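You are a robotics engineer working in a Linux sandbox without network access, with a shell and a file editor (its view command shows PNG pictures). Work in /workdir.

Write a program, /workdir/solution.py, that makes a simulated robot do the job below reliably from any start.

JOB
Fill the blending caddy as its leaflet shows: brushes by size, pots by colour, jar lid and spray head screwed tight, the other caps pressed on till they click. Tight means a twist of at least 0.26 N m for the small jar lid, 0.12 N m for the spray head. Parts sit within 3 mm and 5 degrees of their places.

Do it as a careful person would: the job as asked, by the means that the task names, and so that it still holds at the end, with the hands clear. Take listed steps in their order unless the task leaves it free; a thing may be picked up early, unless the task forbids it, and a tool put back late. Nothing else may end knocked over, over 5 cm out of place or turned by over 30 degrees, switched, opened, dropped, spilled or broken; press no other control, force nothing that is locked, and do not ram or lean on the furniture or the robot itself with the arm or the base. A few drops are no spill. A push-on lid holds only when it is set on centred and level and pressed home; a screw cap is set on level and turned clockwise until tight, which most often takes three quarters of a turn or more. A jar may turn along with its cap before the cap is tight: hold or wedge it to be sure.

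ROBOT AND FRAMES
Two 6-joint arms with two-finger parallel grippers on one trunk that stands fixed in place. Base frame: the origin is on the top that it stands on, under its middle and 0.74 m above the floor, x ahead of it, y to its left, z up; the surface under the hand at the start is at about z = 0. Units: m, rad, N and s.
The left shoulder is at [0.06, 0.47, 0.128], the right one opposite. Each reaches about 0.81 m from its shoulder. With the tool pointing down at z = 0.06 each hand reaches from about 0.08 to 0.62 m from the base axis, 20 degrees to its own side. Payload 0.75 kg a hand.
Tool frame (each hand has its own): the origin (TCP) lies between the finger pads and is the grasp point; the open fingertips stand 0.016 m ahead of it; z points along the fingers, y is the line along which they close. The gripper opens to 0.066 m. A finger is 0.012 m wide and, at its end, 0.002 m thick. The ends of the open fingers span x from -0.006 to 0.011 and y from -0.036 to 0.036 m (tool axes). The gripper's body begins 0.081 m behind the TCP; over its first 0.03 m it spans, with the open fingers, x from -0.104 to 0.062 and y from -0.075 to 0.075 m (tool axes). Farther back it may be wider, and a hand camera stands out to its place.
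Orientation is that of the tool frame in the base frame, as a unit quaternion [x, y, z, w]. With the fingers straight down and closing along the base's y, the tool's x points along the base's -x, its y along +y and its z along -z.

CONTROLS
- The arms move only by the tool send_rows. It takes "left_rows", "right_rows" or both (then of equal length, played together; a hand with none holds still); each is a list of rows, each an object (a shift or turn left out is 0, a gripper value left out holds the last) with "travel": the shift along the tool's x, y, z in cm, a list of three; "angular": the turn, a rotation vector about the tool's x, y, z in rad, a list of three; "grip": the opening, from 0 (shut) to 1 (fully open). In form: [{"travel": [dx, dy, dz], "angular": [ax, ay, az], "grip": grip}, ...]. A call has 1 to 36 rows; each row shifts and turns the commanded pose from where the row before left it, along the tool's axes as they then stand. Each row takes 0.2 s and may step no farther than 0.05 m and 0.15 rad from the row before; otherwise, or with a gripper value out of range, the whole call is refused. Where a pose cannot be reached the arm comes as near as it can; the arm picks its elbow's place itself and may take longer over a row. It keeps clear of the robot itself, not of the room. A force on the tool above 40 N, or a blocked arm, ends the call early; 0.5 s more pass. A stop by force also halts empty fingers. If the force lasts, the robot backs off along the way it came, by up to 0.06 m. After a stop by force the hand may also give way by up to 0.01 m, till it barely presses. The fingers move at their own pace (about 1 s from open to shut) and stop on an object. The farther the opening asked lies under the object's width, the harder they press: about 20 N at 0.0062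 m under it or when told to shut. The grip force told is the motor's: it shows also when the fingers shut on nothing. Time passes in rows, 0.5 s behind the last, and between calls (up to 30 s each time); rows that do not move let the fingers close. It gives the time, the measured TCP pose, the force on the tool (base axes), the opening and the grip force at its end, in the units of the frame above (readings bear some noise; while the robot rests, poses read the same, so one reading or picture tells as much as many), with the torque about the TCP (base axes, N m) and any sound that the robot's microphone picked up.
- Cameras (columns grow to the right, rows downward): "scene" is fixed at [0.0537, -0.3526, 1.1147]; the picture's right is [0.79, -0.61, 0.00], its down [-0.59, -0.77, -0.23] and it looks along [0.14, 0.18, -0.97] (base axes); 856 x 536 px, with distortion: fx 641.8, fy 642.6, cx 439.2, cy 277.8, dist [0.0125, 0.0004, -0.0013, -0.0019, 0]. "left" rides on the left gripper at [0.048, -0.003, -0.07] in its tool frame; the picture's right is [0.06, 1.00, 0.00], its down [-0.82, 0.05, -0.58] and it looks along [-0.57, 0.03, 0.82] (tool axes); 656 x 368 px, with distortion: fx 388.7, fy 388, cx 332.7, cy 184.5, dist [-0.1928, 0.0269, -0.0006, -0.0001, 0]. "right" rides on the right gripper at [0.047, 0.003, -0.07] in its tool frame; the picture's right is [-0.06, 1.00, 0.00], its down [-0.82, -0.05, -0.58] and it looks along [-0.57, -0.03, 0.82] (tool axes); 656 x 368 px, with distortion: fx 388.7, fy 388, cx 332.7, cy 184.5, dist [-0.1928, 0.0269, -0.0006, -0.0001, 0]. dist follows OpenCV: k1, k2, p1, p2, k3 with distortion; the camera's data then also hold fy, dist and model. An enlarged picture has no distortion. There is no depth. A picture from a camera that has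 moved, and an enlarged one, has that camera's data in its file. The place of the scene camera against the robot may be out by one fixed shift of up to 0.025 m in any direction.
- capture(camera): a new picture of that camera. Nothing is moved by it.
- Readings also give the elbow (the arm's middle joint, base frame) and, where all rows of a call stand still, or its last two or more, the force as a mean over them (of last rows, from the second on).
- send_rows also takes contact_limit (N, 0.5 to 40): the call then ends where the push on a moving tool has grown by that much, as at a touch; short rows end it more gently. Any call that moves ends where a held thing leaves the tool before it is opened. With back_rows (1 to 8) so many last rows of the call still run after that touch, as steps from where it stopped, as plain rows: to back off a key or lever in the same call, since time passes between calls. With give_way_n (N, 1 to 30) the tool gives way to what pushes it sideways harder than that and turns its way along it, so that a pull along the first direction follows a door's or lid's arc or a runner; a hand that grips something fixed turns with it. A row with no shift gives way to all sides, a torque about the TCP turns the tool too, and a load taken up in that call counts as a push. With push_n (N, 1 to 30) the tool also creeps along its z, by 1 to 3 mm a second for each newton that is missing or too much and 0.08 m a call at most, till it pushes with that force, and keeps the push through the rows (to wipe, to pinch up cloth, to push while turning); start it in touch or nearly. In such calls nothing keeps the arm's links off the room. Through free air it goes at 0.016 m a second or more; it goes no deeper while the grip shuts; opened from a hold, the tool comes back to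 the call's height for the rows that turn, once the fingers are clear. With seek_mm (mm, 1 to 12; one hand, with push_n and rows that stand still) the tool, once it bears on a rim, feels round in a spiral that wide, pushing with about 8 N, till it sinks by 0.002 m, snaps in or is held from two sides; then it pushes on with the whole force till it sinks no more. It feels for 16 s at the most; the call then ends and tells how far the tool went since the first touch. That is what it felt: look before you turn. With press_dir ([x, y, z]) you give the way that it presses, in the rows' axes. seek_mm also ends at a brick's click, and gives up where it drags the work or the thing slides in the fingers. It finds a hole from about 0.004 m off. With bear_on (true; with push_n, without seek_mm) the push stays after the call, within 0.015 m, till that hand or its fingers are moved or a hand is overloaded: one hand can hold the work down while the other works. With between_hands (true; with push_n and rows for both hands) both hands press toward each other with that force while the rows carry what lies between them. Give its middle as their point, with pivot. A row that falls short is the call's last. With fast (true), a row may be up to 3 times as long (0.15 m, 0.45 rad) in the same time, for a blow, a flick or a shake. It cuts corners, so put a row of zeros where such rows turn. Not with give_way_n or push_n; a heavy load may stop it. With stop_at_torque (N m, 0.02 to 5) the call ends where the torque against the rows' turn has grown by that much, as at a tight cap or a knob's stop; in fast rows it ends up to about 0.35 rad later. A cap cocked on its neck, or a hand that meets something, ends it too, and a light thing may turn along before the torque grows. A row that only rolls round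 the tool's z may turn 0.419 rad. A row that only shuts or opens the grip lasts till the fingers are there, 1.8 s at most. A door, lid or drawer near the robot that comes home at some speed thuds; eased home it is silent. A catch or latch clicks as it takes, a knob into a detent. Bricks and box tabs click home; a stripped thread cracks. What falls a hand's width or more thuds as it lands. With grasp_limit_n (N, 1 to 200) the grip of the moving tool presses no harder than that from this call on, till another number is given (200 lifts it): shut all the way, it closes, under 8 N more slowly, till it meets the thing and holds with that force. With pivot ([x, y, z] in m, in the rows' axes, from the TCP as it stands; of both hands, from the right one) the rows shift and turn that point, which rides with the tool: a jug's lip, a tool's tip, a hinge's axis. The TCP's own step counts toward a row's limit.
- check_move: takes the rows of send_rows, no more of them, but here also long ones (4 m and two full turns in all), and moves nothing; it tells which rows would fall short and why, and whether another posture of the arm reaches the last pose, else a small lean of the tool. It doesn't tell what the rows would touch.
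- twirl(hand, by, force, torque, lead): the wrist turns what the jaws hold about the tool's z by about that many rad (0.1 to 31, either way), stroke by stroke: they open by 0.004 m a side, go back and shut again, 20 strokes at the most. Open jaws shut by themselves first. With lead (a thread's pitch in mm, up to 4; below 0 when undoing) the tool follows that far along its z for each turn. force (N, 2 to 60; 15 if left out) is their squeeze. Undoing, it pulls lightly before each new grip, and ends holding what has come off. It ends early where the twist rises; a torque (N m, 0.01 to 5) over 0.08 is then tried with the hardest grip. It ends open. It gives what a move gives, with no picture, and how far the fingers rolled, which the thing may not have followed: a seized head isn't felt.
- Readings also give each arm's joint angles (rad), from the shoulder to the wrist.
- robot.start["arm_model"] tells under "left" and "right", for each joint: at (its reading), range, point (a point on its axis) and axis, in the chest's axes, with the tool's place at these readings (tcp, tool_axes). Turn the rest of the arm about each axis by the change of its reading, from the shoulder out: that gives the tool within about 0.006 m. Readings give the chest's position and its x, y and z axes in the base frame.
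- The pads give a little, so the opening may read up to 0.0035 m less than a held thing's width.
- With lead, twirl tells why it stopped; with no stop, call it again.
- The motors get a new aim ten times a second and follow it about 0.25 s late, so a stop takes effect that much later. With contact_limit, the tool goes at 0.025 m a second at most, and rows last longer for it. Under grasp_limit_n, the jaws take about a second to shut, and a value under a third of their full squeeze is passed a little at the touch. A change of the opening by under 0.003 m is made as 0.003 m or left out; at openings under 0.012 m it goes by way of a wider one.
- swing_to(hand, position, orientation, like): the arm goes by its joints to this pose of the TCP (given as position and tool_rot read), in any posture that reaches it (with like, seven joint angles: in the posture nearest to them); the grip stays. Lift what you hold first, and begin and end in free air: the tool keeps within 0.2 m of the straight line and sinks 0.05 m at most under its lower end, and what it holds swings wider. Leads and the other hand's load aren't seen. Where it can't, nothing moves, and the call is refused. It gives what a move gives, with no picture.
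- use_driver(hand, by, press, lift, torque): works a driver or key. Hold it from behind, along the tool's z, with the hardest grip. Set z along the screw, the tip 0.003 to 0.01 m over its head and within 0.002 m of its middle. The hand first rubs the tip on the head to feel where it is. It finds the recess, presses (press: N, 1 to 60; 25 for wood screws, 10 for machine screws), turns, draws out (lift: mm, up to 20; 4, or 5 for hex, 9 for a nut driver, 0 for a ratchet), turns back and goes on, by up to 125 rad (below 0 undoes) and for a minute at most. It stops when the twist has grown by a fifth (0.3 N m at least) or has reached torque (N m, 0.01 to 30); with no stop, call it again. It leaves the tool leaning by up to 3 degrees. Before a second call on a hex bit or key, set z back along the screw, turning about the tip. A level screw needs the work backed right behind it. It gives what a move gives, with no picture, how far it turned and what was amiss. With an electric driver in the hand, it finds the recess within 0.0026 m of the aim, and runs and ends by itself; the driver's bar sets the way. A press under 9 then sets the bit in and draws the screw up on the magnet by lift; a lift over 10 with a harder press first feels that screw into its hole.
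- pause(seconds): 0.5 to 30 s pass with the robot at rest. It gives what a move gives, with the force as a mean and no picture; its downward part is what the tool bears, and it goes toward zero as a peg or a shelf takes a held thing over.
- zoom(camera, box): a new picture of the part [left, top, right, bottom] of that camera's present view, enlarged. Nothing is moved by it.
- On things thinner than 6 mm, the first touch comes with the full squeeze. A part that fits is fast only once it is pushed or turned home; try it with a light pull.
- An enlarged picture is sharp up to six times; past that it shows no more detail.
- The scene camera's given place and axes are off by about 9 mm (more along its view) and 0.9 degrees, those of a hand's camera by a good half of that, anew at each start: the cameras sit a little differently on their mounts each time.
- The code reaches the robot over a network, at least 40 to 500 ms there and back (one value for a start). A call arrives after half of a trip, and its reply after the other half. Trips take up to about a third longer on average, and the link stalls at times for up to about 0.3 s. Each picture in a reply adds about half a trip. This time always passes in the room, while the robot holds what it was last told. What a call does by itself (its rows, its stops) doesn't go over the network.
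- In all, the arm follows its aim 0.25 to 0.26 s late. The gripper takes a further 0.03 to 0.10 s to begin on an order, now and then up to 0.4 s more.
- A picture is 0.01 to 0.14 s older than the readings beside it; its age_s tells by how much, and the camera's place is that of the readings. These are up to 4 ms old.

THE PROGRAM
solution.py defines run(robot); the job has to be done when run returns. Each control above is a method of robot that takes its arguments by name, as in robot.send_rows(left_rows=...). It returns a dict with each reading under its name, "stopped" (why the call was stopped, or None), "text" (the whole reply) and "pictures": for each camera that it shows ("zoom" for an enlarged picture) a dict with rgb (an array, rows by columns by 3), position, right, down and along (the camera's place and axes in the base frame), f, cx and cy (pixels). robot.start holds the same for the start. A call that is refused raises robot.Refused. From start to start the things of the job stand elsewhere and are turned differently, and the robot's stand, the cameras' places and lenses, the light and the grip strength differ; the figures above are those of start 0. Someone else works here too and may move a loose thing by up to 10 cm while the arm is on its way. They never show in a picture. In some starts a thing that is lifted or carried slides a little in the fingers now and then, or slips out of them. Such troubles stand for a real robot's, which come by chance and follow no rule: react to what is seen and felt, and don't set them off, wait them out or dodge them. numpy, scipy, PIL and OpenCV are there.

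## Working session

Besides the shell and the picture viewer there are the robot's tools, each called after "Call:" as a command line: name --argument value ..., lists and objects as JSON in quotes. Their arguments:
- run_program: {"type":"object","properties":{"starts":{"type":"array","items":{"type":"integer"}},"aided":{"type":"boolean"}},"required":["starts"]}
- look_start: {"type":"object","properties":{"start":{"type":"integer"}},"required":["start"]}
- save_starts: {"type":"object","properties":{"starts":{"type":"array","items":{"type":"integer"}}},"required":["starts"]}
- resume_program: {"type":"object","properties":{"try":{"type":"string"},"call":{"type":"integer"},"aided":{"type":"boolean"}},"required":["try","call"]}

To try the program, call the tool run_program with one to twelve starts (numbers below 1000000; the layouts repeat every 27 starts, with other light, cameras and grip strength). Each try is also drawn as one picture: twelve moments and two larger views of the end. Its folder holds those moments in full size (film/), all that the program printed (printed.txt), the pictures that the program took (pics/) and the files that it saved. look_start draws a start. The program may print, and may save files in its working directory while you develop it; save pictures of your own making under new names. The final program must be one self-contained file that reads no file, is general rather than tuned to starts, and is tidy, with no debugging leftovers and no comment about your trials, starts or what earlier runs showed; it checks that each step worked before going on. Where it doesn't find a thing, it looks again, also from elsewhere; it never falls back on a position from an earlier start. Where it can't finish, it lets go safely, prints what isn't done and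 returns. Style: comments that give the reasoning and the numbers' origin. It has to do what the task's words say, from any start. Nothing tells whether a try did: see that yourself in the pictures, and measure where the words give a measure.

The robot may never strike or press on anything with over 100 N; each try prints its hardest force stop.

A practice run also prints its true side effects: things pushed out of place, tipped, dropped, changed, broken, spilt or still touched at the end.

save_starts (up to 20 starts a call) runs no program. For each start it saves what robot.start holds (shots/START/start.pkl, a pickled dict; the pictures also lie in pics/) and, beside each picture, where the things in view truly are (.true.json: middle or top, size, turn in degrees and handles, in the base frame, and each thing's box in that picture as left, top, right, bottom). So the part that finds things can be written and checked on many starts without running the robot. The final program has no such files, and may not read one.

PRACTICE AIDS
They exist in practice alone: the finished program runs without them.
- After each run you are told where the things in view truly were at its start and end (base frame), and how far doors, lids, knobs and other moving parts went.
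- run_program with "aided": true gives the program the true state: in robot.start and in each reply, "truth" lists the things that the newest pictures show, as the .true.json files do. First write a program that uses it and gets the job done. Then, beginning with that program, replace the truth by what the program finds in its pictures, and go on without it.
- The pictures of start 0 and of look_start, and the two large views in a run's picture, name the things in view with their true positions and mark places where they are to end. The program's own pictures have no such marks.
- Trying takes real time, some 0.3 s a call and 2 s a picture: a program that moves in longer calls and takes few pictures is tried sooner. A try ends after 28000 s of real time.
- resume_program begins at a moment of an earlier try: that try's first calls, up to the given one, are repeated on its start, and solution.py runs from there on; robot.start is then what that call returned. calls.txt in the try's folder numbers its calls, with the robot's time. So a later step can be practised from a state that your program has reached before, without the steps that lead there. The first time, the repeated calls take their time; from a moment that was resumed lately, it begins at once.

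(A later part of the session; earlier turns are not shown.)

```bash
cd /workdir; cat src/30_view.py src/40_shapes.py
```

```text
# ------------------------------------------------------------------------------------------------
# Pictures, and fitting the edges of a known shape to them
# ------------------------------------------------------------------------------------------------

def stated_camera(picture):
    pose = shift(picture['position'])
    left, _, right = np.linalg.svd(np.array([picture['right'], picture['down'], picture['along']]).T)
    pose[:3, :3] = left @ right
    return pose


def finger_section(z, opening):
    """The x range and the inner and outer y of a finger, a wedge, at this z of the tool frame."""
    back = 0.016 - z
    return (-0.004 - 0.213 * back, 0.009 + 0.373 * back,
            opening / 2, opening / 2 + np.minimum(0.002 + 0.386 * back, 0.024))


class Lens:
    """What a camera shows from a pose."""

    def __init__(self, picture):
        self.size = np.array(picture['rgb'].shape[1::-1])
        self.focal = np.array([picture['f'], picture.get('fy', picture['f'])])
        self.centre = np.array([picture['cx'], picture['cy']])
        self.dist = picture.get('dist', [0] * 5)
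        self.pose = stated_camera(picture)

    @property
    def eye(self):
        return self.pose[:3, 3]

    def pixels(self, points):
        """Pixel and depth of points of the world. Far outside the picture the lens model is capped."""
        local = (points - self.eye) @ self.pose[:3, :3]
        depth = local[..., 2]
        x, y = (local[..., axis] / np.maximum(depth, 1e-4) for axis in (0, 1))
        k1, k2, p1, p2, _ = self.dist
        r2 = np.minimum(x * x + y * y, 2.2)
        gain = 1 + k1 * r2 + k2 * r2 * r2
        skew = 2 * np.clip(p1 * y + p2 * x, -0.01, 0.01)
        bent = np.stack([x * (gain + skew) + p2 * r2, y * (gain + skew) + p1 * r2], -1)
        return np.clip(self.centre + self.focal * bent, -2e4, 2e4), depth

    def on_level(self, pixels, height):
        """The points at a height that these pixels show."""
        matrix = np.array([[self.focal[0], 0, self.centre[0]], [0, self.focal[1], self.centre[1]], [0, 0, 1]])
        flat = cv2.undistortPointsIter(np.array(pixels, float).reshape(-1, 1, 2), matrix, np.array(self.dist, float),
                                       None, None, (cv2.TERM_CRITERIA_COUNT, 30, 0))[:, 0]
        rays = np.c_[flat, np.ones(len(flat))] @ self.pose[:3, :3].T
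        return self.eye + rays * ((height - self.eye[2]) / rays[:, 2:])


class View(Lens):
    """A picture of a hand camera, with the true place of the camera."""

    def __init__(self, picture, arm):
        super().__init__(picture)
        self.rgb = np.ascontiguousarray(picture['rgb'][..., :3])
        self.stated = self.pose
        self.arm, self.readings, self.opening = arm, arm.readings, arm.opening
        self.place()

    def place(self):
        """Work out the camera's true pose from the arm's present calibration."""
        arm = self.arm
        self.pose = (arm.tool_at(arm.true_angles(self.readings)) @ inverse(arm.stated_tool(self.readings))
                     @ self.stated @ arm.mount_error)
        self.tool = self.pose @ inverse(arm.mount)
        self.fingers = np.zeros(self.rgb.shape[:2], np.uint8)
        # Each finger in slices, its outer face narrower than its inner one, and the slide behind it.
        slices = [[[x, y, z + MM] for y, top in ((inner - 0.6 * MM + 0.06 * (0.016 - z), high), (outer, 0.0124 - 0.21 * z))
                   for x in (low - MM, top + MM)]
                  for z in np.linspace(0.016, -0.056, 7) for low, high, inner, outer in [finger_section(z, self.opening)]]
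        bodies = [np.vstack(pair) for pair in zip(slices, slices[1:])]
        bodies.append(grid([-0.02, 0.0285], self.opening / 2 + np.linspace(0.01, 0.06, 6), [-0.06, -0.045]))
        for side, body in itertools.product((-1, 1), bodies):
            self.paint(self.fingers, moved(self.tool, body * [1, side, 1]), 1)

    def paint(self, canvas, points, value):
        """Fill the outline of a convex body."""
        pixels, depth = self.pixels(points)
        if np.sum(depth > 0.005) > 2:
            cv2.fillConvexPoly(canvas, cv2.convexHull(np.rint(pixels[depth > 0.005]).astype(np.int32)), value)

    def lookup(self, image, pixels):
        index = np.clip(np.rint(pixels).astype(int), 0, self.size - 1)
        return image[index[..., 1], index[..., 0]]

    def shows(self, pixels):
        """Whether pixels lie in the picture and beside the fingers."""
        return np.all((pixels > 2) & (pixels < self.size - 3), -1) & (self.lookup(self.fingers, pixels) == 0)

    def nearest(self, bodies):
        """A rough depth picture of convex bodies, each given by points on it."""
        depth = np.full(self.rgb.shape[:2], 9, np.float32)
        ranges = [float(self.pixels(points.mean(0))[1]) for points in bodies]
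        for index in np.argsort(ranges)[::-1]:
            self.paint(depth, bodies[index], ranges[index])
        return cv2.erode(depth, np.ones((5, 5), np.uint8))

    def smooth(self, blur):
        """The picture with the bare table as a grey of 170, whatever the camera's gain and cast."""
        return cv2.GaussianBlur(self.rgb * (170 / self.arm.white).astype(np.float32), (0, 0), blur)


def sample(image, pixels):
    """Values of an image between its pixels."""
    flat = pixels.reshape(-1, 2).astype(np.float32)
    flat = np.vstack([flat, np.zeros((-len(flat) % 1024, 2), np.float32)]).reshape(-1, 1024, 2)
    values = cv2.remap(image, flat, None, cv2.INTER_LINEAR, borderMode=cv2.BORDER_REPLICATE)
    return values.reshape((-1,) + image.shape[2:])[:pixels.size // 2].reshape(pixels.shape[:-1] + image.shape[2:])


class Edges:
    """Points on the edges of a shape, with the edge's direction there.

    sense is 1 where the picture has to be darker on the left of the edge, and 0 where it may be
    either. group tells the edges apart.
    """

    def __init__(self, pieces):
        self.points = np.vstack([piece[0] for piece in pieces])
        self.along = np.vstack([np.broadcast_to(piece[1], np.shape(piece[0])) for piece in pieces])
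        self.sense = np.concatenate([np.full(len(piece[0]), piece[2]) for piece in pieces])
        self.group = np.concatenate([np.full(len(piece[0]), index) for index, piece in enumerate(pieces)])

    def only(self, keep):
        self.points, self.along = self.points[keep], self.along[keep]
        self.sense, self.group = self.sense[keep], self.group[keep]
        return self

    def seen_from(self, view, pose, depths=None):
        """Pixels, the direction across the edge in the picture, and which points are in sight."""
        pixels, depth = view.pixels(moved(pose, self.points))
        ahead = unit(view.pixels(moved(pose, self.points + 1e-4 * self.along))[0] - pixels)
        visible = view.shows(pixels) & (depth > 0.02)
        if depths is not None:
            visible &= view.lookup(depths, pixels) > depth
        return pixels, np.stack([-ahead[..., 1], ahead[..., 0]], -1), visible


def contrast(before, after, sense):
    """How much of an edge lies between two colours, whatever the brightness of the picture."""
    change = (after - before) / (0.5 * (after + before).mean(-1, keepdims=True) + 20)
    return np.where(sense > 0, change.mean(-1), np.sqrt(np.mean(change ** 2, -1)))


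def score_poses(view, edges, poses, blur, depths=None):
    """For each pose, how many of the edge points lie on an edge of the picture."""
    image = view.smooth(blur)
    scores = []
    for first in range(0, len(poses), 1000):
        pixels, across, visible = edges.seen_from(view, poses[first:first + 1000], depths)
        strength = contrast(sample(image, pixels - blur * across), sample(image, pixels + blur * across),
                            edges.sense)
        scores.append(np.sum(np.tanh(strength / 0.1) * visible, 1))
    return np.concatenate(scores)


class Fit:
    """The pose of a shape that puts its edges on those of some pictures.

    spread says how far the pose may be from the one expected: turns about and shifts along the
    axes of a frame, the shape's own if none is given. reaches (pixels) go from coarse to fine.
    """

    def __init__(self, views, shape, pose, spread, reaches=(6, 3, 2, 1.5), expected=None, blockers=(), frame=None):
        self.pose = pose
        expected = pose if expected is None else expected
        carry = np.eye(4) if frame is None else inverse(expected) @ frame
        ways = untwist(carry @ twist(np.diag(spread) * 1e-3) @ inverse(carry)) * 1e3
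        prior = np.linalg.inv(ways.T @ ways + 1e-12 * np.eye(6))
        sights = [(view, view.smooth(0.7), view.nearest(blockers) if len(blockers) else None) for view in views]
        for reach in reaches:
            found = [self.search(view, image, depths, shape, reach) for view, image, depths in sights]
            slope, offsets, strengths, _ = (np.concatenate(part) for part in zip(*found))
            drift = untwist(inverse(expected) @ self.pose)
            step = np.zeros(6)
            for width in np.geomspace(reach, max(reach / 4, 0.5), 6):
                misses = offsets - (slope @ step)[:, None]
                merit = np.tanh(strengths / 0.08) / (1 + (misses / width) ** 2) ** 2
                pick = np.arange(len(merit)), merit.argmax(1)
                # Edges are found to about half a pixel. Their errors are much alike along an edge,
                # so that any number of points counts for no more than 20 a picture.
                weights = merit[pick] / 0.5 ** 2 / (1 + merit[pick].sum() / (20 * len(views)))
                self.information = slope.T @ (slope * weights[:, None])
                step = np.linalg.solve(self.information + prior, slope.T @ (weights * offsets[pick]) - prior @ drift)
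            self.pose = self.pose @ twist(step)
        # A point counts as a hit as far as it lies on a clear edge with no much clearer one beside it.
        found = [self.search(view, image, depths, shape, 5) for view, image, depths in sights]
        _, offsets, strengths, self.groups = (np.concatenate(part) for part in zip(*found))
        here = np.max(strengths * np.clip(2 - abs(offsets) / 0.8, 0, 1), 1, initial=0)
        self.hits = np.tanh(here / 0.04) * np.minimum(here / (0.6 * strengths[:, 0] + 1e-9), 1)
        self.count = self.hits.sum()
        self.share = self.count / max(len(self.hits), 1)
        self.covariance = np.linalg.inv(self.information + prior)

    def search(self, view, image, depths, shape, reach):
        """Look across each edge for the three clearest changes of colour."""
        edges = shape.edges(spot(inverse(self.pose), view.eye))
        pixels, across, visible = edges.seen_from(view, self.pose, depths)
        points, pixels, across = edges.points[visible], pixels[visible], across[visible]
        if not len(points):
            return np.zeros((0, 6)), np.zeros((0, 3)), np.zeros((0, 3)), np.zeros(0, int)
        gradient = np.stack([np.sum((view.pixels(moved(self.pose, points + 1e-5 * axis))[0] - pixels) * across, 1)
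                             for axis in np.eye(3)], 1) / 1e-5
        steps = np.arange(-reach - 1.5, reach + 1.6, 0.5)
        line = pixels[:, None] + steps[:, None] * across[:, None]
        aside = across[:, None, ::-1] * [1, -1]
        colours = sum(sample(image, line + side * aside) for side in (-1.2, 0, 1.2)) / 3
        strength = contrast(colours[:, :-2], colours[:, 2:], edges.sense[visible, None])
        before, peak, after = strength[:, :-2], strength[:, 1:-1], strength[:, 2:]
        offsets = steps[2:-2] + 0.25 * (after - before) / np.maximum(2 * peak - before - after, 1e-6)
        floor = np.maximum(0.018, 0.2 * strength.max(1, keepdims=True))
        peak = np.where((peak >= before) & (peak > after) & (peak > floor), peak, 0)
        best = np.argsort(-peak, 1)[:, :3]
        strengths = np.take_along_axis(peak, best, 1)
        return (np.c_[np.cross(points, gradient), gradient], np.take_along_axis(offsets, best, 1) * (strengths > 0),
                strengths, edges.group[visible])


def fit_around(views, shape, pose, frame, offsets, spread, blockers=()):
    """Fit a shape that may be further off than Fit can see: try it at many offsets (turns and shifts
    in a frame) and refine the likeliest. Another pose has to match clearly better than the given one."""
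    poses = frame @ twist(offsets) @ inverse(frame) @ pose
    ends = moved(poses, np.array([shape.bottom * Z, shape.top * Z, 0.02 * X]))
    scores = sum(score_poses(view, shape.edges(spot(inverse(pose), view.eye)), poses, 3,
                             view.nearest(blockers) if len(blockers) else None) for view in views)
    scores *= 1 - 0.1 * length(offsets / (abs(offsets).max(0) + 1e-9))
    best = Fit(views, shape, pose, spread, (10, 6, 4, 3, 2), blockers=blockers, frame=frame)
    bar = 1.08 * best.count + 2
    for _ in range(3):
        index = scores.argmax()
        scores[length(ends - ends[index]).max(1) < 4 * MM] = -np.inf
        fit = Fit(views, shape, poses[index], 2 * np.array(spread), (6, 4, 3, 2), blockers=blockers, frame=frame)
        if fit.count > bar:
            best, bar = fit, fit.count
    return best


class Plan:
    """A level piece of the world, to redraw pictures on as if seen from straight above."""

    def __init__(self, low, high, step):
        self.low, self.step = np.array(low, float), step
        xs, ys = (np.arange(a, b, step) for a, b in zip(low, high))
        self.shape = len(xs), len(ys)
        self.cells = grid(xs, ys).reshape(self.shape + (2,))

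    def redraw(self, view, height):
        """The picture on the plane at this height, and where it shows that plane."""
        pixels, depth = view.pixels(np.dstack([self.cells, np.full(self.shape, height)]))
        image = cv2.remap(view.smooth(0.5), pixels.astype(np.float32), None, cv2.INTER_LINEAR)
        return image, view.shows(pixels) & (depth > 0.02)


# ------------------------------------------------------------------------------------------------
# The caddy and its parts. Sizes were measured in close pictures and are given in millimetres.
# ------------------------------------------------------------------------------------------------

def ring_edge(centre, radius, sense=0, spacing=4 * MM):
    around = circle(max(14, int(2 * np.pi * radius / spacing)))
    return np.asarray(centre) + radius * around, np.cross(Z, around), sense


def straight_edge(start, end, spacing=4 * MM):
    start, end = np.asarray(start, float), np.asarray(end, float)
    count = max(2, int(length(end - start) / spacing))
    return start + (np.arange(count)[:, None] + 0.5) / count * (end - start), unit(end - start), 0


def frame_edges(half_x, half_y, z, spacing):
    corners = np.array([[-1, -1, 1], [1, -1, 1], [1, 1, 1], [-1, 1, 1]]) * [half_x, half_y, z]
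    return [straight_edge(a, b, spacing) for a, b in zip(corners, np.roll(corners, 1, 0))]


class Solid:
    """A box, or a cylinder along its z, by the pose of its middle and its half sizes."""

    def __init__(self, pose, half, cylinder=False):
        self.pose, self.half, self.cylinder = pose, np.array(half, float), cylinder
        base = circle(12) if cylinder else grid([-1, 1], [-1, 1], [0])
        self.corners = moved(pose, np.vstack([base + Z, base - Z]) * self.half)
        self.low, self.high = self.corners.min(0), self.corners.max(0)

    def distance(self, points):
        local = abs((points - self.pose[:3, 3]) @ self.pose[:3, :3])
        if self.cylinder:
            local = np.stack([length(local[..., :2]), local[..., 2]], -1)
        beyond = local - self.half[-local.shape[-1]:]
        return length(np.maximum(beyond, 0)) + np.minimum(beyond.max(-1), 0)

    def at(self, pose):
        return Solid(pose @ self.pose, self.half, self.cylinder)

    def balls(self):
        """Balls (x, y, z, radius) at most 16 mm apart that stand for it when it is carried."""
        xs, ys, zs = (np.linspace(-half, half, int(half / 0.008) + 2) for half in self.half)
        points = np.vstack([circle(10) * self.half + z * Z for z in zs]) if self.cylinder else grid(xs, ys, zs)
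        return np.c_[moved(self.pose, points), np.full(len(points), 0.5 * MM)]


def box(pose, low, high):
    low, high = np.array(low, float), np.array(high, float)
    return Solid(pose @ shift((low + high) / 2), (high - low) / 2)


def rod(start, end, radius):
    start, end = np.array(start, float), np.array(end, float)
    return Solid(shift((start + end) / 2) @ swing(Z, end - start + 1e-9), [radius, radius, length(end - start) / 2], True)


PAD = np.array([2.5, 0, 11]) * MM    # where the fingers bear on a part, in the tool frame


def holds(heights, leans, rolls=(0,)):
    """Tool poses that pinch a part on its z axis at a height, leaning away from that axis (deg).

    With a negative lean the camera is on the upper side of the hand.
    """
    height, lean, roll = grid(heights, leans, rolls).T
    return turn(2, roll * DEG) @ shift(height[:, None] * MM * Z) @ turn(1, np.pi - lean * DEG) @ shift(-PAD)


def rim_holds(leans):
    """The same for flat parts: the lowest corner of the fingertips stays 2.5 mm above their foot."""
    return np.vstack([holds([2.5 + 5 * np.cos(lean * DEG) + 6.5 * abs(np.sin(lean * DEG))], [lean]) for lean in leans])


class Turned:
    """A round part along its z.

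    outline lists radius and height from the bottom up, and for a flattened part its half thickness
    along y. rings are the circles that show on it, or in it through a mouth of some radius. It is
    held where it is width wide.
    """

    spins = np.arange(24) * 15 * DEG    # turns about its z that change nothing
    rests = np.eye(4)[None]             # the poses in which it can be left on the table

    def __init__(self, outline, rings, width, grips, spacing=2, mouth=0):
        self.outline = np.array([(*row, row[0])[:3] for row in outline]) * MM
        self.rings, self.spacing = np.array(rings) * MM, spacing * MM
        self.width, self.holds, self.mouth = width * MM, grips, mouth * MM
        self.radius, self.bottom, self.top = self.outline[:, 0].max(), self.outline[0, 1], self.outline[-1, 1]
        self.bulk = [Solid(shift((a[1] + b[1]) / 2 * Z), [radius, thickness, (b[1] - a[1]) / 2], thickness == radius)
                     for a, b in zip(self.outline, self.outline[1:]) if b[1] > a[1]
                     for radius, _, thickness in [np.maximum(a, b)]]

    def section(self, z):
        """Half width and half thickness at a height."""
        return np.stack([np.interp(z, self.outline[:, 1], self.outline[:, axis]) for axis in (0, 2)], -1)

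    def hides(self, points, eye):
        """Whether the body lies between points and the eye."""
        rays = points[:, None] + np.geomspace(MM, 0.08, 24)[:, None] * unit(eye - points)[:, None]
        inside = length(rays[..., :2] / (self.section(rays[..., 2]) - 0.15 * MM)) < 1
        hidden = np.any(inside & (rays[..., 2] > self.bottom) & (rays[..., 2] < self.top), 1)
        if self.mouth and eye[2] > self.top:
            exits = points + (eye - points) * (self.top - points[:, 2:]) / (eye[2] - points[:, 2:])
            inner = length(points[:, :2]) < self.section(points[:, 2])[:, 0] - 0.7 * MM
            hidden &= ~(inner & (length(exits[:, :2]) < self.mouth))
        return hidden

    def pieces(self, eye):
        pieces = []
        for radius, z in self.rings:
            points, along, sense = ring_edge(z * Z, radius, 0, self.spacing)
            flatten = [1, self.section(z)[1] / self.section(z)[0], 1]
            pieces.append((points * flatten, unit(along * flatten), sense))
        for (r0, z0, t0), (r1, z1, t1) in zip(self.outline, self.outline[1:]):
            # A cone's outline runs where its surface is edge-on to the eye.
            seen = eye[:2] * [1, (r0 + r1) / (t0 + t1)]
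            cosine = (r0 + (r1 - r0) / (z1 - z0 + 1e-9) * (eye[2] - z0)) / length(seen)
            if z1 - z0 > 2 * MM and abs(cosine) < 0.97:
                for angle in heading(seen) + np.array([-1, 1]) * np.arccos(cosine):
                    out = np.array([np.cos(angle), np.sin(angle), 1])
                    pieces.append(straight_edge(out * [r0, t0, z0], out * [r1, t1, z1], self.spacing))
        return pieces

    def edges(self, eye):
        edges = Edges(self.pieces(eye))
        return edges.only(~self.hides(edges.points, eye))


class Brush(Turned):
    """From the tip of the handle up to the bristles, with its flat along x."""

    spins = np.array([0, np.pi])

    def __init__(self, handle, neck, head, long):
        outline = [(2, 0), (3, 3), (handle, 57), (handle, 110), (neck, 152, min(neck, 0.85 * handle)),
                   (0.96 * head, 173, 3.5), (0.96 * head, 188, 3), (head, long, 1.5)]
        # Held on the round part of the handle, between the two rails of its rack.
        grips = holds([112], [-75, -65, -55, 55, 65, 75], [60, 70, 80, 90, 100, 110, 120])
        super().__init__(outline, [(2, 0), (neck, 152), (0.96 * head, 188), (head, long)], 2 * handle, grips, 3)


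class Squeezed:
    """A thin-walled part as it looks between the fingers: narrower along its y by a factor."""

    def __init__(self, shape, factor):
        self.shape, self.scale = shape, np.array([1, factor, 1])
        self.bottom, self.top = shape.bottom, shape.top

    def edges(self, eye):
        edges = self.shape.edges(eye / self.scale)
        edges.points, edges.along = edges.points * self.scale, unit(edges.along * self.scale)
        return edges


class Caddy:
    """The caddy's frame lies under its middle: x along the rows, y from the pots to the brushes."""

    TOP, FLOOR = 25.6 * MM, 12 * MM
    HALF = np.array([145, 97, 12.8]) * MM
    # x, y and radius of each part's hole, as the leaflet assigns them
    HOLES = {name: np.array(hole) * MM for name, hole in {
        'white pot': (-99, -65, 20), 'teal pot': (-33, -65, 20),
        'blue pot': (33, -65, 20), 'purple pot': (99, -65, 20),
        'bottle': (-90, 3, 19), 'jar': (0, 3, 25), 'cup': (90, 3, 25),
        'white brush': (-95, 75, 5.7), 'green brush': (-57, 75, 5.7), 'blue brush': (-15, 75, 5.7),
        'red brush': (34, 75, 5.7), 'black brush': (90, 75, 5.7)}.items()}
    POSTS = np.array([[-128, 75, 0], [128, 75, 0]]) * MM
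    SHOULDER, PIN_TOP = 74 * MM, 89.5 * MM

    def __init__(self):
        # A dark hole looks 0.33 mm smaller in radius than it is.
        pieces = [ring_edge([x, y, self.TOP], radius - 0.33 * MM, 1, 3 * MM) for x, y, radius in self.HOLES.values()]
        self.outline = Edges(pieces + frame_edges(*self.HALF[:2], self.TOP, 10 * MM))
        self.bulk = [Solid(shift(self.HALF * Z), self.HALF)] + [
            rod(post + low * Z, post + high * Z, radius) for post in self.POSTS
            for low, high, radius in ((self.TOP, self.SHOULDER, 8 * MM), (self.SHOULDER, self.PIN_TOP, 4 * MM))]

    def edges(self, eye):
        return self.outline


class Bridge:
    """Its frame lies under its middle, and on the caddy it is turned like the caddy's."""

    HALF = np.array([142, 17, 5]) * MM
    HOLES = np.array([(-128, 4.8), (-95, 6.2), (-57, 7.2), (-15, 8.2), (34, 9.2), (90, 10.2), (128, 4.8)]) * MM
    spins, width, bottom, top = np.zeros(1), 34 * MM, 0, 10 * MM

    def __init__(self):
        self.outline = Edges([ring_edge([x, 0, self.top], radius, 0, 2 * MM) for x, radius in self.HOLES]
                             + frame_edges(self.HALF[0], 16.8 * MM, self.top, 4 * MM))
        self.bulk = [Solid(shift(self.HALF * Z), self.HALF)]
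        grips = rim_holds([0, -15, 15, -30, 30])
        self.holds = np.vstack([grips, turn(2, np.pi) @ grips])

    def edges(self, eye):
        return self.outline


UPRIGHT = [0, -10, 10, -20, 20, -30, 30, -40, 40]
ANY_WAY = UPRIGHT + [-50, 50, -60, 60, -70, 70, -80, 80]
CADDY, BRIDGE = Caddy(), Bridge()
POT = Turned([(19, 0), (19, 43.8)], [(19, 0), (19, 11.6), (19, 32.4), (19, 43.8), (17.65, 43.8)],
             38, holds([31], UPRIGHT))
POT_LID = Turned([(21.45, 0), (21.45, 11.3)], [(21.45, 0), (21.4, 11.3)], 43, rim_holds(UPRIGHT[:7]))
JAR_LID = Turned([(23.6, 0), (23.6, 12.8)], [(23.6, 0), (23.6, 12.8)], 47.2, rim_holds(UPRIGHT[:7]))
CUP = Turned([(23.5, 0), (28, 66)], [(23.5, 0), (22.2, 3), (28, 66)], 54.5, holds([52], UPRIGHT), mouth=26)
JAR = Turned([(24, 0), (24, 43), (20.4, 49.5), (20.4, 62)], [(24, 0), (22.4, 2), (24, 18.3), (24, 40.3), (20.4, 62)],
             48, holds([35], UPRIGHT), mouth=18.5)
BOTTLE = Turned([(18, 0), (18, 48.3), (10.1, 58), (10.1, 73.7)], [(18, 0), (16.9, 2), (18, 48.3), (10.1, 73.7), (8.9, 73.7)],
                36, holds([39], UPRIGHT), mouth=8.6)
# The spray head's frame lies at the lower rim of its collar, with the dip tube below it.
SPRAY_HEAD = Turned([(1.85, -48), (1.85, 0), (13.7, 0), (13.7, 19.7), (8.6, 19.7), (8.6, 31), (7.5, 31), (7.5, 47.8)],
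                    [(1.85, -48), (13.7, 0), (13.7, 19.7), (8.6, 31), (7, 47.8)], 27.4, holds([11], ANY_WAY), 1.5)
OVERCAP = Turned([(10.8, 0), (10.7, 32)], [(10.8, 0), (10.7, 32)], 21.5, holds([19], ANY_WAY), 1.5)
# The spray head lies on the edges of its collar and its top, which tilts it by 13 degrees.
COMPASS = turn(2, np.arange(8) * 135 * DEG)
SPRAY_HEAD.rests = COMPASS @ shift(17.8 * MM * Z) @ turn(1, 103 * DEG)
OVERCAP.rests = np.vstack([OVERCAP.rests, COMPASS @ shift([-16 * MM, 0, 11 * MM]) @ turn(1, 90 * DEG)])
# Radius of the handle, half widths at the ferrule and at the bristles, and length.
BRUSHES = {'black': Brush(8.7, 13.1, 25.8, 225), 'red': Brush(7.8, 10, 20, 219.5), 'blue': Brush(6.8, 6.6, 12.8, 213.5),
           'green': Brush(5.9, 4.9, 9.7, 211.5), 'white': Brush(5.1, 4.3, 6.4, 209)}


class Part:
    """A part and its seat in the caddy's frame. gates are the heights over the seat at which it
    has to pass into a hole or over a rim."""

    def __init__(self, name, shape, place, height, gates, tight=0):
        self.name, self.shape, self.tight = name, shape, tight
        self.seat = shift([place[0], place[1], height])
        self.gates = np.array(gates) * MM
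        self.pose = None        # while it isn't known where it is
        self.seated = False

    def solids(self):
        return [] if self.pose is None else [solid.at(self.pose) for solid in self.shape.bulk]


def leaflet_parts():
    """All parts, in the order of the leaflet's steps."""
    holes, floor = CADDY.HOLES, CADDY.FLOOR
    colours = ['purple', 'blue', 'teal', 'white']
    parts = [Part('bridge', BRIDGE, CADDY.POSTS.mean(0), CADDY.SHOULDER, [15.5])]
    parts += [Part(colour + ' brush', shape, holes[colour + ' brush'], floor, [72, 13.6])
              for colour, shape in BRUSHES.items()]
    parts += [Part(name, shape, holes[name], floor, [13.6]) for name, shape in (('cup', CUP), ('jar', JAR), ('bottle', BOTTLE))]
    parts += [Part('jar lid', JAR_LID, holes['jar'], 63 * MM, [11], 0.26),
              Part('spray head', SPRAY_HEAD, holes['bottle'], 70 * MM, [62, 14], 0.12),
              Part('overcap', OVERCAP, holes['bottle'], 90 * MM, [28, 11])]
    parts += [Part(colour + ' pot', POT, holes[colour + ' pot'], floor, [13.6]) for colour in colours]
    parts += [Part(colour + ' lid', POT_LID, holes[colour + ' pot'], 47.3 * MM, [8.7]) for colour in colours]
    return {part.name: part for part in parts}
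```

```bash
cd /workdir; cat src/50_space.py src/60_find.py src/70_cell.py
```

```text
# ------------------------------------------------------------------------------------------------
# Keeping clear of things
# ------------------------------------------------------------------------------------------------

def box_balls(low, high, pad):
    """Balls (x, y, z, radius) that stand for a box: large ones inside, small ones along its edges."""
    low, high = np.array(low), np.array(high)
    radius = (high - low).min() / 2
    inner = grid(*(np.linspace(a + radius, b - radius, int((b - a) / radius / 1.7 + 0.1)) for a, b in zip(low, high)))
    outer = grid(*(np.linspace(a, b, int((b - a) / 0.02) + 2) for a, b in zip(low, high)))
    outer = outer[np.sum((outer == low) | (outer == high), 1) >= 2]
    return np.vstack([np.c_[inner, np.full(len(inner), radius + pad)], np.c_[outer, np.full(len(outer), pad)]])


# The gripper in its tool frame, measured in pictures: slide rail, camera, motor, second camera.
GRIPPER_BODY = np.vstack([
    box_balls([-0.025, -0.075, -0.1], [0.042, 0.075, -0.073], 3 * MM),
    box_balls([0.03, -0.011, -0.092], [0.063, 0.011, -0.068], 3 * MM),
    box_balls([-0.03, -0.03, -0.135], [0.03, 0.03, -0.1], 3 * MM),
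    box_balls([-0.11, -0.024, -0.14], [-0.025, 0.024, -0.093], 4 * MM)])
WRIST_BALLS = np.array([[0, 0, z, 0.042] for z in (-0.15, -0.175, -0.2)])
FOREARM_BALLS = np.array([[0, 0, z, 0.042] for z in np.linspace(0, 0.27, 10)])
UPPER_ARM_BALLS = np.array([[0, 0, z, 0.05] for z in np.linspace(0.18, 0.3, 4)] + [[0.06, 0, 0.3, 0.055]])
FAR = 0.03    # more room than this is no better


def finger_balls(opening):
    balls = []
    for z in (0.016, 0.009, 0.001, -0.008, -0.018, -0.029, -0.041, -0.053, -0.065):
        low, high, inner, outer = finger_section(z, opening)
        pad = 0.3 * MM + 0.03 * (0.016 - z)
        balls += [[x, side * y, z, pad] for side in (-1, 1) for y in (inner, outer)
                  for x in np.linspace(low, high, 2 if z > -0.005 else 4)]
    return np.array(balls)


def arm_solids(arm):
    """An arm as an obstacle for the other one."""
    frames = arm.base @ link_frames(arm.angles)
    shoulder, elbow, wrist, tool = frames[1, :3, 3], frames[2, :3, 3], frames[4, :3, 3], frames[6]
    reach = arm.opening / 2
    return [rod(shoulder, elbow, 0.07), rod(elbow, wrist, 0.045), rod(wrist, spot(tool, -0.1 * Z), 0.045),
            box(tool, [-0.025, -0.075, -0.1], [0.063, 0.075, -0.068]),
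            box(tool, [-0.11, -0.024, -0.14], [0, 0.024, -0.093])] + [
        box(tool, [low, -reach - width, z - 0.021], [high, reach + width, z])
        for z in (0.016, -0.005, -0.026, -0.047)
        for low, high, _, width in [finger_section(z - 0.021, 0)]]


class Space:
    """The room that an arm has, with its fingers at some opening and perhaps a part in them.

    cargo are balls in the tool frame. upright is the direction in the tool frame that has to keep
    pointing up, for things that could spill.
    """

    def __init__(self, arm, solids, opening, cargo=np.zeros((0, 4)), upright=None):
        self.arm, self.solids, self.upright = arm, solids, upright
        self.hand = np.vstack([GRIPPER_BODY, cargo, finger_balls(opening), WRIST_BALLS])
        self.bulky = len(GRIPPER_BODY) + len(cargo)
        self.radii = np.r_[self.hand[:, 3], FOREARM_BALLS[:, 3], UPPER_ARM_BALLS[:, 3]]

    def room(self, angles, floor=True):
        """The least distance to any obstacle for each set of angles; negative if it collides or is NaN.

        Without floor, the table only counts where it is hit: low grasps have to come close to it.
        """
        flat = np.reshape(angles, (-1, 6))
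        room = np.full(len(flat), -1.0)
        usable = np.flatnonzero(self.arm.in_range(flat))
        for first in range(0, len(usable), 500):
            room[usable[first:first + 500]] = self.measure(flat[usable[first:first + 500]], floor)
        return room.reshape(np.shape(angles)[:-1])

    def measure(self, angles, floor):
        frames = self.arm.base @ link_frames(angles)
        balls = np.concatenate([moved(frames[:, 6], self.hand[:, :3]), moved(frames[:, 3], FOREARM_BALLS[:, :3]),
                                moved(frames[:, 1], UPPER_ARM_BALLS[:, :3])], 1)
        gaps = balls[..., 2] - self.radii
        if not floor:
            gaps = np.where(gaps > 0, FAR, gaps)
        # The hand and its cargo against the arm's own forearm, a rod 0.03 m in radius.
        own = moved(inverse(frames[:, 3]) @ frames[:, 6], self.hand[:self.bulky, :3])
        own[..., 2] -= np.clip(own[..., 2], 0, FOREARM - 0.03)
        own = (length(own) - 0.03 - self.radii[:self.bulky]).min(1)
        low, high = (balls - self.radii[:, None]).min(1) - FAR, (balls + self.radii[:, None]).max(1) + FAR
        for solid in self.solids:
            near = np.flatnonzero(np.all((high > solid.low) & (low < solid.high), 1))
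            if len(near):
                reach = self.radii[:, None] + FAR
                which, ball = np.nonzero(np.all((balls[near] + reach > solid.low) & (balls[near] - reach < solid.high), 2))
                which = near[which]
                gaps[which, ball] = np.minimum(gaps[which, ball], solid.distance(balls[which, ball]) - self.radii[ball])
        return np.minimum(gaps.min(1), np.where(own > 0, FAR, own))

    def levelled(self, path):
        """The nearest postures with the cargo upright."""
        if self.upright is None:
            return path
        tools = self.arm.tool_at(path)
        return self.arm.angles_for(about(tools[..., :3, 3], swing(tools[..., :3, :3] @ self.upright, Z)) @ tools)

    def route(self, start, goal, margin=0.012):
        """Legs of a way through free air. Near its two ends it needs no more room than they have."""
        ends = np.array([start, goal])
        end_places, end_room = self.arm.tool_at(ends)[:, :3, 3], self.room(ends)

        def leg(a, b):
            path = np.linspace(a, b, int(span(a, b) / 0.008) + 2)
            path[1:-1] = self.levelled(path[1:-1]) if len(path) > 2 else path[1:-1]
            if not abs(np.diff(path, axis=0)).max() < 0.25:
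                return None
            away = length(self.arm.tool_at(path)[:, None, :3, 3] - end_places)
            needed = np.minimum(margin, (end_room - 1.5 * MM + 0.1 * away).min(1))
            clear = np.all(self.room(path[::5]) >= needed[::5]) and np.all(self.room(path) >= needed)
            return path if clear else None

        def straightened(stops):
            legs, at = [], 0
            while at < len(stops) - 1:
                for to in range(len(stops) - 1, at, -1):
                    path = leg(stops[at], stops[to])
                    if path is not None:
                        break
                else:
                    return None
                legs.append(path)
                at = to
            return legs

        # Straight, or over the top: both ends raised to one height.
        for height in np.arange(end_places[:, 2].min(), 0.46, 0.04):
            lift = shift(np.maximum(height - end_places[:, 2:], 0) * Z)
            raised = self.arm.angles_for(lift @ self.arm.tool_at(ends))
            legs = straightened([start, *raised[self.room(raised) > margin], goal])
            if legs:
                return legs
        # Else two trees of random stops grow toward each other.
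        rng = np.random.default_rng(0)
        trees = [[[start]], [[goal]]]
        for attempt in range(1500):
            mine, other = trees[attempt % 2], trees[1 - attempt % 2]
            stop = start + (goal - start) * rng.uniform(-0.1, 1.1, 6) + rng.normal(size=6) * rng.uniform(0.1, 0.9)
            branch = min(mine, key=lambda stops: span(stops[-1], stop))
            stop = self.levelled(branch[-1] + (stop - branch[-1]) * min(1, 0.3 / span(branch[-1], stop)))
            if self.room(stop) < 0 or leg(branch[-1], stop) is None:
                continue
            mine.append(branch + [stop])
            meet = min(other, key=lambda stops: span(stops[-1], stop))
            if leg(stop, meet[-1]) is not None:
                stops = mine[-1] + meet[::-1]
                legs = straightened(stops[::-1] if attempt % 2 else stops)
                if legs:
                    return legs
        raise Trouble(f'no free way for the {self.arm.name} arm')


# ------------------------------------------------------------------------------------------------
# Finding things in the survey pictures
# ------------------------------------------------------------------------------------------------

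TABLE = (-0.12, -0.82), (0.72, 0.42)    # the part of the table that the hands can reach


def table_colour(views):
    """The commonest of the brighter colours in some pictures: that of the bare table."""
    colours = np.vstack([view.rgb[::4, ::4][view.fingers[::4, ::4] == 0] for view in views]) + 1.0
    colours = colours[colours.sum(1) > np.median(colours.sum(1))]
    logs = np.log(colours)
    centre = np.median(logs, 0)
    for _ in range(6):
        off = logs - centre
        centre = logs[(abs(off.mean(1)) < 0.25) & (off.std(1) < 0.04)].mean(0)
    return np.exp(centre)


def edge_directions(image, seen, blur=0.8):
    """Edge direction as cosine and sine of twice its angle, scaled to 1 for any clear edge."""
    logs = cv2.GaussianBlur(np.log(image + 20), (0, 0), blur)
    gx, gy = (cv2.Sobel(logs, cv2.CV_32F, dx, 1 - dx) / 8 for dx in (0, 1))
    seen = cv2.erode(seen.astype(np.float32), np.ones((7, 7), np.uint8))
    xx, yy, xy = (gx * gx).mean(2), (gy * gy).mean(2), (gx * gy).mean(2)
    scale = seen / (xx + yy + 0.012 ** 2)
    return (xx - yy) * scale, 2 * xy * scale, seen


def ring_scores(directions, radius, width):
    """At each cell, the share of a circle round it that lies on an edge, and the share in sight."""
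    offsets = np.arange(-int(radius + 2 * width + 1), int(radius + 2 * width + 1) + 1)
    x, y = np.meshgrid(offsets, offsets, indexing='ij')
    ring = np.exp(-0.5 * ((np.hypot(x, y) - radius) / width) ** 2)
    ring, angle = ring / ring.sum(), 2 * np.arctan2(y, x)
    cosine, sine, seen = (cv2.filter2D(layer, -1, ring * factor, borderType=cv2.BORDER_CONSTANT)
                          for layer, factor in zip(directions, (np.cos(angle), np.sin(angle), 1)))
    return cosine + sine, seen


def search_caddy(view):
    """The pose on the table at which the caddy's twelve holes match a picture best, and the match."""
    plan = Plan(*TABLE, 2 * MM)
    directions = edge_directions(*plan.redraw(view, CADDY.TOP))
    holes = np.array(list(CADDY.HOLES.values()))
    rings = {radius: np.pad(ring_scores(directions, radius / plan.step, 1.2)[0], 80) for radius in set(holes[:, 2])}
    best = 0, np.eye(4)
    for yaw in np.arange(0, 360, 2) * DEG:
        cells = np.rint(moved(turn(2, yaw), holes) / plan.step).astype(int) + 80
        score = sum(rings[radius][i:i + plan.shape[0], j:j + plan.shape[1]]
                    for (i, j, _), radius in zip(cells, holes[:, 2]))
        cell = np.unravel_index(score.argmax(), plan.shape)
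        if score[cell] > best[0]:
            best = score[cell], shift([*plan.cells[cell], 0]) @ turn(2, yaw)
    return best


def sight_caddy(view, pose, slack):
    """The caddy's pose as one picture shows it, if the camera's aim is off by up to slack (rad)."""
    steps = np.arange(-slack, slack + 1e-6, 0.012)
    tries = view.pose @ twist(grid(steps, steps, [-slack / 3, 0, slack / 3], [0], [0], [0])) @ inverse(view.pose) @ pose
    pose = tries[score_poses(view, CADDY.outline, tries, 3).argmax()]
    fit = Fit([view], CADDY, pose, np.r_[[0.1] * 3, [0.03] * 3], (10, 7, 5, 3, 2, 1.5))
    return fit if fit.count > 90 and fit.share > 0.6 else None


class Sighting:
    """The caddy's pose in the frame of a camera, with weights that say how sure each direction is."""

    def __init__(self, view, fit):
        self.arm, self.readings = view.arm, view.readings
        self.mount = inverse(view.arm.stated_tool(view.readings)) @ view.stated
        self.caddy = inverse(view.pose) @ fit.pose
        carry = untwist(self.caddy @ twist(np.eye(6) * 1e-6) @ inverse(self.caddy)).T / 1e-6
        # The arm repeats a posture to about 0.5 mrad and 0.15 mm.
        covariance = carry @ fit.covariance @ carry.T + np.diag(np.r_[[5e-4] * 3, [1.5e-4] * 3] ** 2)
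        self.weights = np.linalg.cholesky(np.linalg.inv(covariance)).T


def adjust(arms, sightings, caddy):
    """Calibrate the arms so that all sightings show the caddy at one place, flat on the table."""
    count = len(Arm.SPREAD)
    stacks = [[np.array([getattr(one, name) for one in sightings if one.arm is arm])
               for name in ('readings', 'mount', 'caddy', 'weights')] for arm in arms]

    def misses(values):
        pose = caddy @ twist(np.r_[0, 0, values[:3], 0])
        found = []
        for arm, errors, (readings, mounts, seen, weights) in zip(arms, values[3:].reshape(-1, count), stacks):
            arm.calibrate(errors)
            found.append(errors / Arm.SPREAD)
            if len(readings):
                cameras = arm.tool_at(arm.true_angles(readings)) @ mounts @ arm.mount_error
                found.append((weights @ untwist(inverse(cameras) @ pose @ inverse(seen))[..., None]).ravel())
        return np.concatenate(found)

    values = np.concatenate([np.zeros(3)] + [arm.errors for arm in arms])
    for loss in ('linear', 'soft_l1'):
        values = least_squares(misses, values, x_scale=0.01, loss=loss, f_scale=2, max_nfev=15).x
    return caddy @ twist(np.r_[0, 0, values[:3], 0]), misses(values)


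# ------------------------------------------------------------------------------------------------
# The workplace: both arms, what is known about the table, and ways to look at it
# ------------------------------------------------------------------------------------------------

DOWN = turn(1, np.pi)    # fingers down, closing along y, the camera on the side of the shoulder


class Workplace:
    def __init__(self, robot):
        self.robot = robot
        self.left, self.right = self.arms = Arm(robot, 'left'), Arm(robot, 'right')
        self.caddy = None
        self.wall = -0.615      # y of the wall on the right, at its nearest until it has been seen
        self.leaflet = None
        self.parts = leaflet_parts()
        self.clutter = None     # whatever else stands on the table
        self.views = []         # the survey pictures
        self.sightings = []

    def other(self, arm):
        return self.left if arm is self.right else self.right

    def furniture(self):
        """The fixed things in the arms' way. The towel rail belongs to the wall; the rest to the robot."""
        world = np.eye(4)
        solids = [box(world, [-1, -1.5, -1], [1.5, self.wall, 1]), box(world, [0.7, -1.5, -1], [1.5, 1.5, 1]),
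                  rod([0.005, self.wall + 0.064, 0.366], [-0.5, self.wall + 0.064, 0.366], 0.008),
                  rod([0, 0, 0], [0, 0, 0.06], 0.05), rod([0, 0, 0.03], [-0.15, 0, 0.55], 0.025),
                  rod([-0.11, 0, 0.56], [-0.11, 0, 0.78], 0.09), box(world, [0.53, 0.36, 0], [0.7, 0.9, 0.26])]
        for arm in self.arms:
            solids += [box(arm.shoulder, [-0.2, -0.11, -0.128], [0.11, 0.11, -0.06]),
                       Solid(arm.shoulder, [0.07, 0.07, 0.05], True)]
        if self.leaflet is None:
            solids.append(box(shift([0.46, 0, 0]) @ turn(1, 38 * DEG), [0, -0.8, 0], [0.2, -0.05, 0.32]))
        return solids

    def things(self, *without):
        """The caddy and the parts that stand or lie somewhere."""
        solids = [solid.at(self.caddy) for solid in CADDY.bulk] if CADDY not in without else []
        return solids + [solid for part in self.parts.values() if part not in without for solid in part.solids()]

    def obstacles(self, arm, *without):
        solids = self.furniture() + arm_solids(self.other(arm))
        if self.clutter is None:
            # Until the parts are found, the whole table counts as covered up to the tallest of them.
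            return solids + [box(np.eye(4), [-0.1, -0.8, 0], [0.7, 0.8, 0.115])]
        return solids + self.clutter + self.things(*without)

    def space(self, arm, opening=None, without=(), part=None, grasp=None):
        """The room for an arm with what it holds, or with a part that it is going to hold."""
        part, grasp = (arm.held, arm.grasp) if part is None else (part, grasp)
        solids = self.obstacles(arm, part, *without)
        if part is None:
            return Space(arm, solids, arm.opening if opening is None else opening)
        cargo = np.vstack([solid.at(grasp).balls() for solid in part.shape.bulk])
        stands = part.shape in (POT, JAR, BOTTLE, CUP, BRIDGE) and abs(arm.tool[2, :3] @ grasp[:3, 2] if part.pose is None else part.pose[2, 2]) > 0.9
        return Space(arm, solids, part.shape.width, cargo, grasp[:3, 2] if stands else None)

    def go(self, arm, angles, opening=None):
        """Take an arm through free air to a posture."""
        widest = max(arm.opening, opening or 0)
        arm.follow(*self.space(arm, widest).route(arm.angles, angles), opening=opening)

    def parking(self, arm):
        """Out of the other arm's way, in front of its own shoulder."""
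        return arm.angles_for(shift([0.34, 0.48 if arm is self.left else -0.46, 0.34]) @ DOWN)

    def park(self, arm):
        if span(arm.angles, self.parking(arm)) > 0.05:
            self.go(arm, self.parking(arm))

    def picture(self, arm):
        return View(self.robot.capture(camera=arm.name)['pictures'][arm.name], arm)

    def close_up(self, arm, points):
        """An enlarged picture round these points."""
        arm.lens.pose = arm.tool @ arm.mount
        pixels, size = arm.lens.pixels(points)[0], arm.lens.size
        half = size / 2 * np.clip((np.ptp(pixels, axis=0) / size).max() * 1.1, 1 / 6, 1)
        middle = np.clip((pixels.min(0) + pixels.max(0)) / 2, half, size - half)
        frame = np.rint(np.r_[middle - half, middle + half]).astype(int).tolist()
        return View(self.robot.zoom(camera=arm.name, box=frame)['pictures']['zoom'], arm)

    def viewpoints(self, arm, target, distances, tilts):
        """Free postures that aim the arm's camera at a point, and how far from plumb it looks in each."""
        distance, tilt, side, roll = grid(distances, np.array(tilts) * DEG, np.arange(12) * 30 * DEG,
                                          np.arange(12) * 30 * DEG).T
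        cameras = (shift(target) @ turn(2, side) @ turn(1, np.pi - tilt) @ turn(2, roll + side)
                   @ shift(-distance[:, None] * Z))
        angles = arm.angles_for(cameras @ inverse(arm.mount))
        free = self.space(arm, FULL_OPENING).room(angles) > 0.015
        return angles[free], tilt[free]

    def survey(self):
        """Pictures of the whole table from above. Open fingers hide the least of it."""
        rows = {self.left: [(0.04, 0.25), (0.27, 0.27), (0.5, 0.25), (0.52, 0.05), (0.29, 0.07), (0.1, 0.06)],
                self.right: [(0.3, -0.62), (0.3, -0.44), (0.5, -0.32), (0.5, -0.12), (0.3, -0.08),
                             (0.28, -0.26), (0.08, -0.14)]}
        for arm, targets in rows.items():
            self.park(self.other(arm))
            for target in targets:
                angles, tilts = self.viewpoints(arm, [*target, 0], [0.3, 0.36], [0, 12, 24, 36, 48])
                if len(angles):
                    self.go(arm, angles[np.argmin(0.5 * tilts + span(angles, arm.angles))], FULL_OPENING)
                    self.views.append(self.picture(arm))
            arm.white = table_colour([view for view in self.views if view.arm is arm])

    def calibrate(self):
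        """Look at the caddy from many postures of each arm, and work out how the readings are off."""
        guesses = sorted(((*search_caddy(view), view) for view in self.views), key=lambda guess: -guess[0])
        for _, self.caddy, view in guesses:
            fit = sight_caddy(view, self.caddy, 0.036)
            if fit is not None:
                self.note(view, fit)
                break
        else:
            raise Trouble('the caddy is not in sight')
        for arm, count in ((self.right, 12), (self.left, 8)):
            self.park(self.other(arm))
            pool, _ = self.viewpoints(arm, self.caddy[:3, 3], [0.22, 0.29], [5, 20, 35, 48])
            # Postures as unlike each other as can be, visited nearest first.
            chosen = [pool[np.argmin(span(pool, arm.angles))]]
            while len(chosen) < count:
                apart = length((pool[:, None] - np.array(chosen)) * [2, 1.5, 1.5, 1, 1.5, 0.5]).min(1)
                chosen.append(pool[apart.argmax()])
            while chosen:
                self.go(arm, chosen.pop(np.argmin(span(np.array(chosen), arm.angles))))
                view = self.picture(arm)
                known = sum(one.arm is arm for one in self.sightings)
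                fit = sight_caddy(view, self.caddy, 0.144 if known < 3 else 0.048)
                if fit is not None:
                    self.note(view, fit)
        for view in self.views:
            view.place()

    def note(self, view, fit):
        self.sightings.append(Sighting(view, fit))
        self.caddy, self.misses = adjust(self.arms, self.sightings, self.caddy)
```

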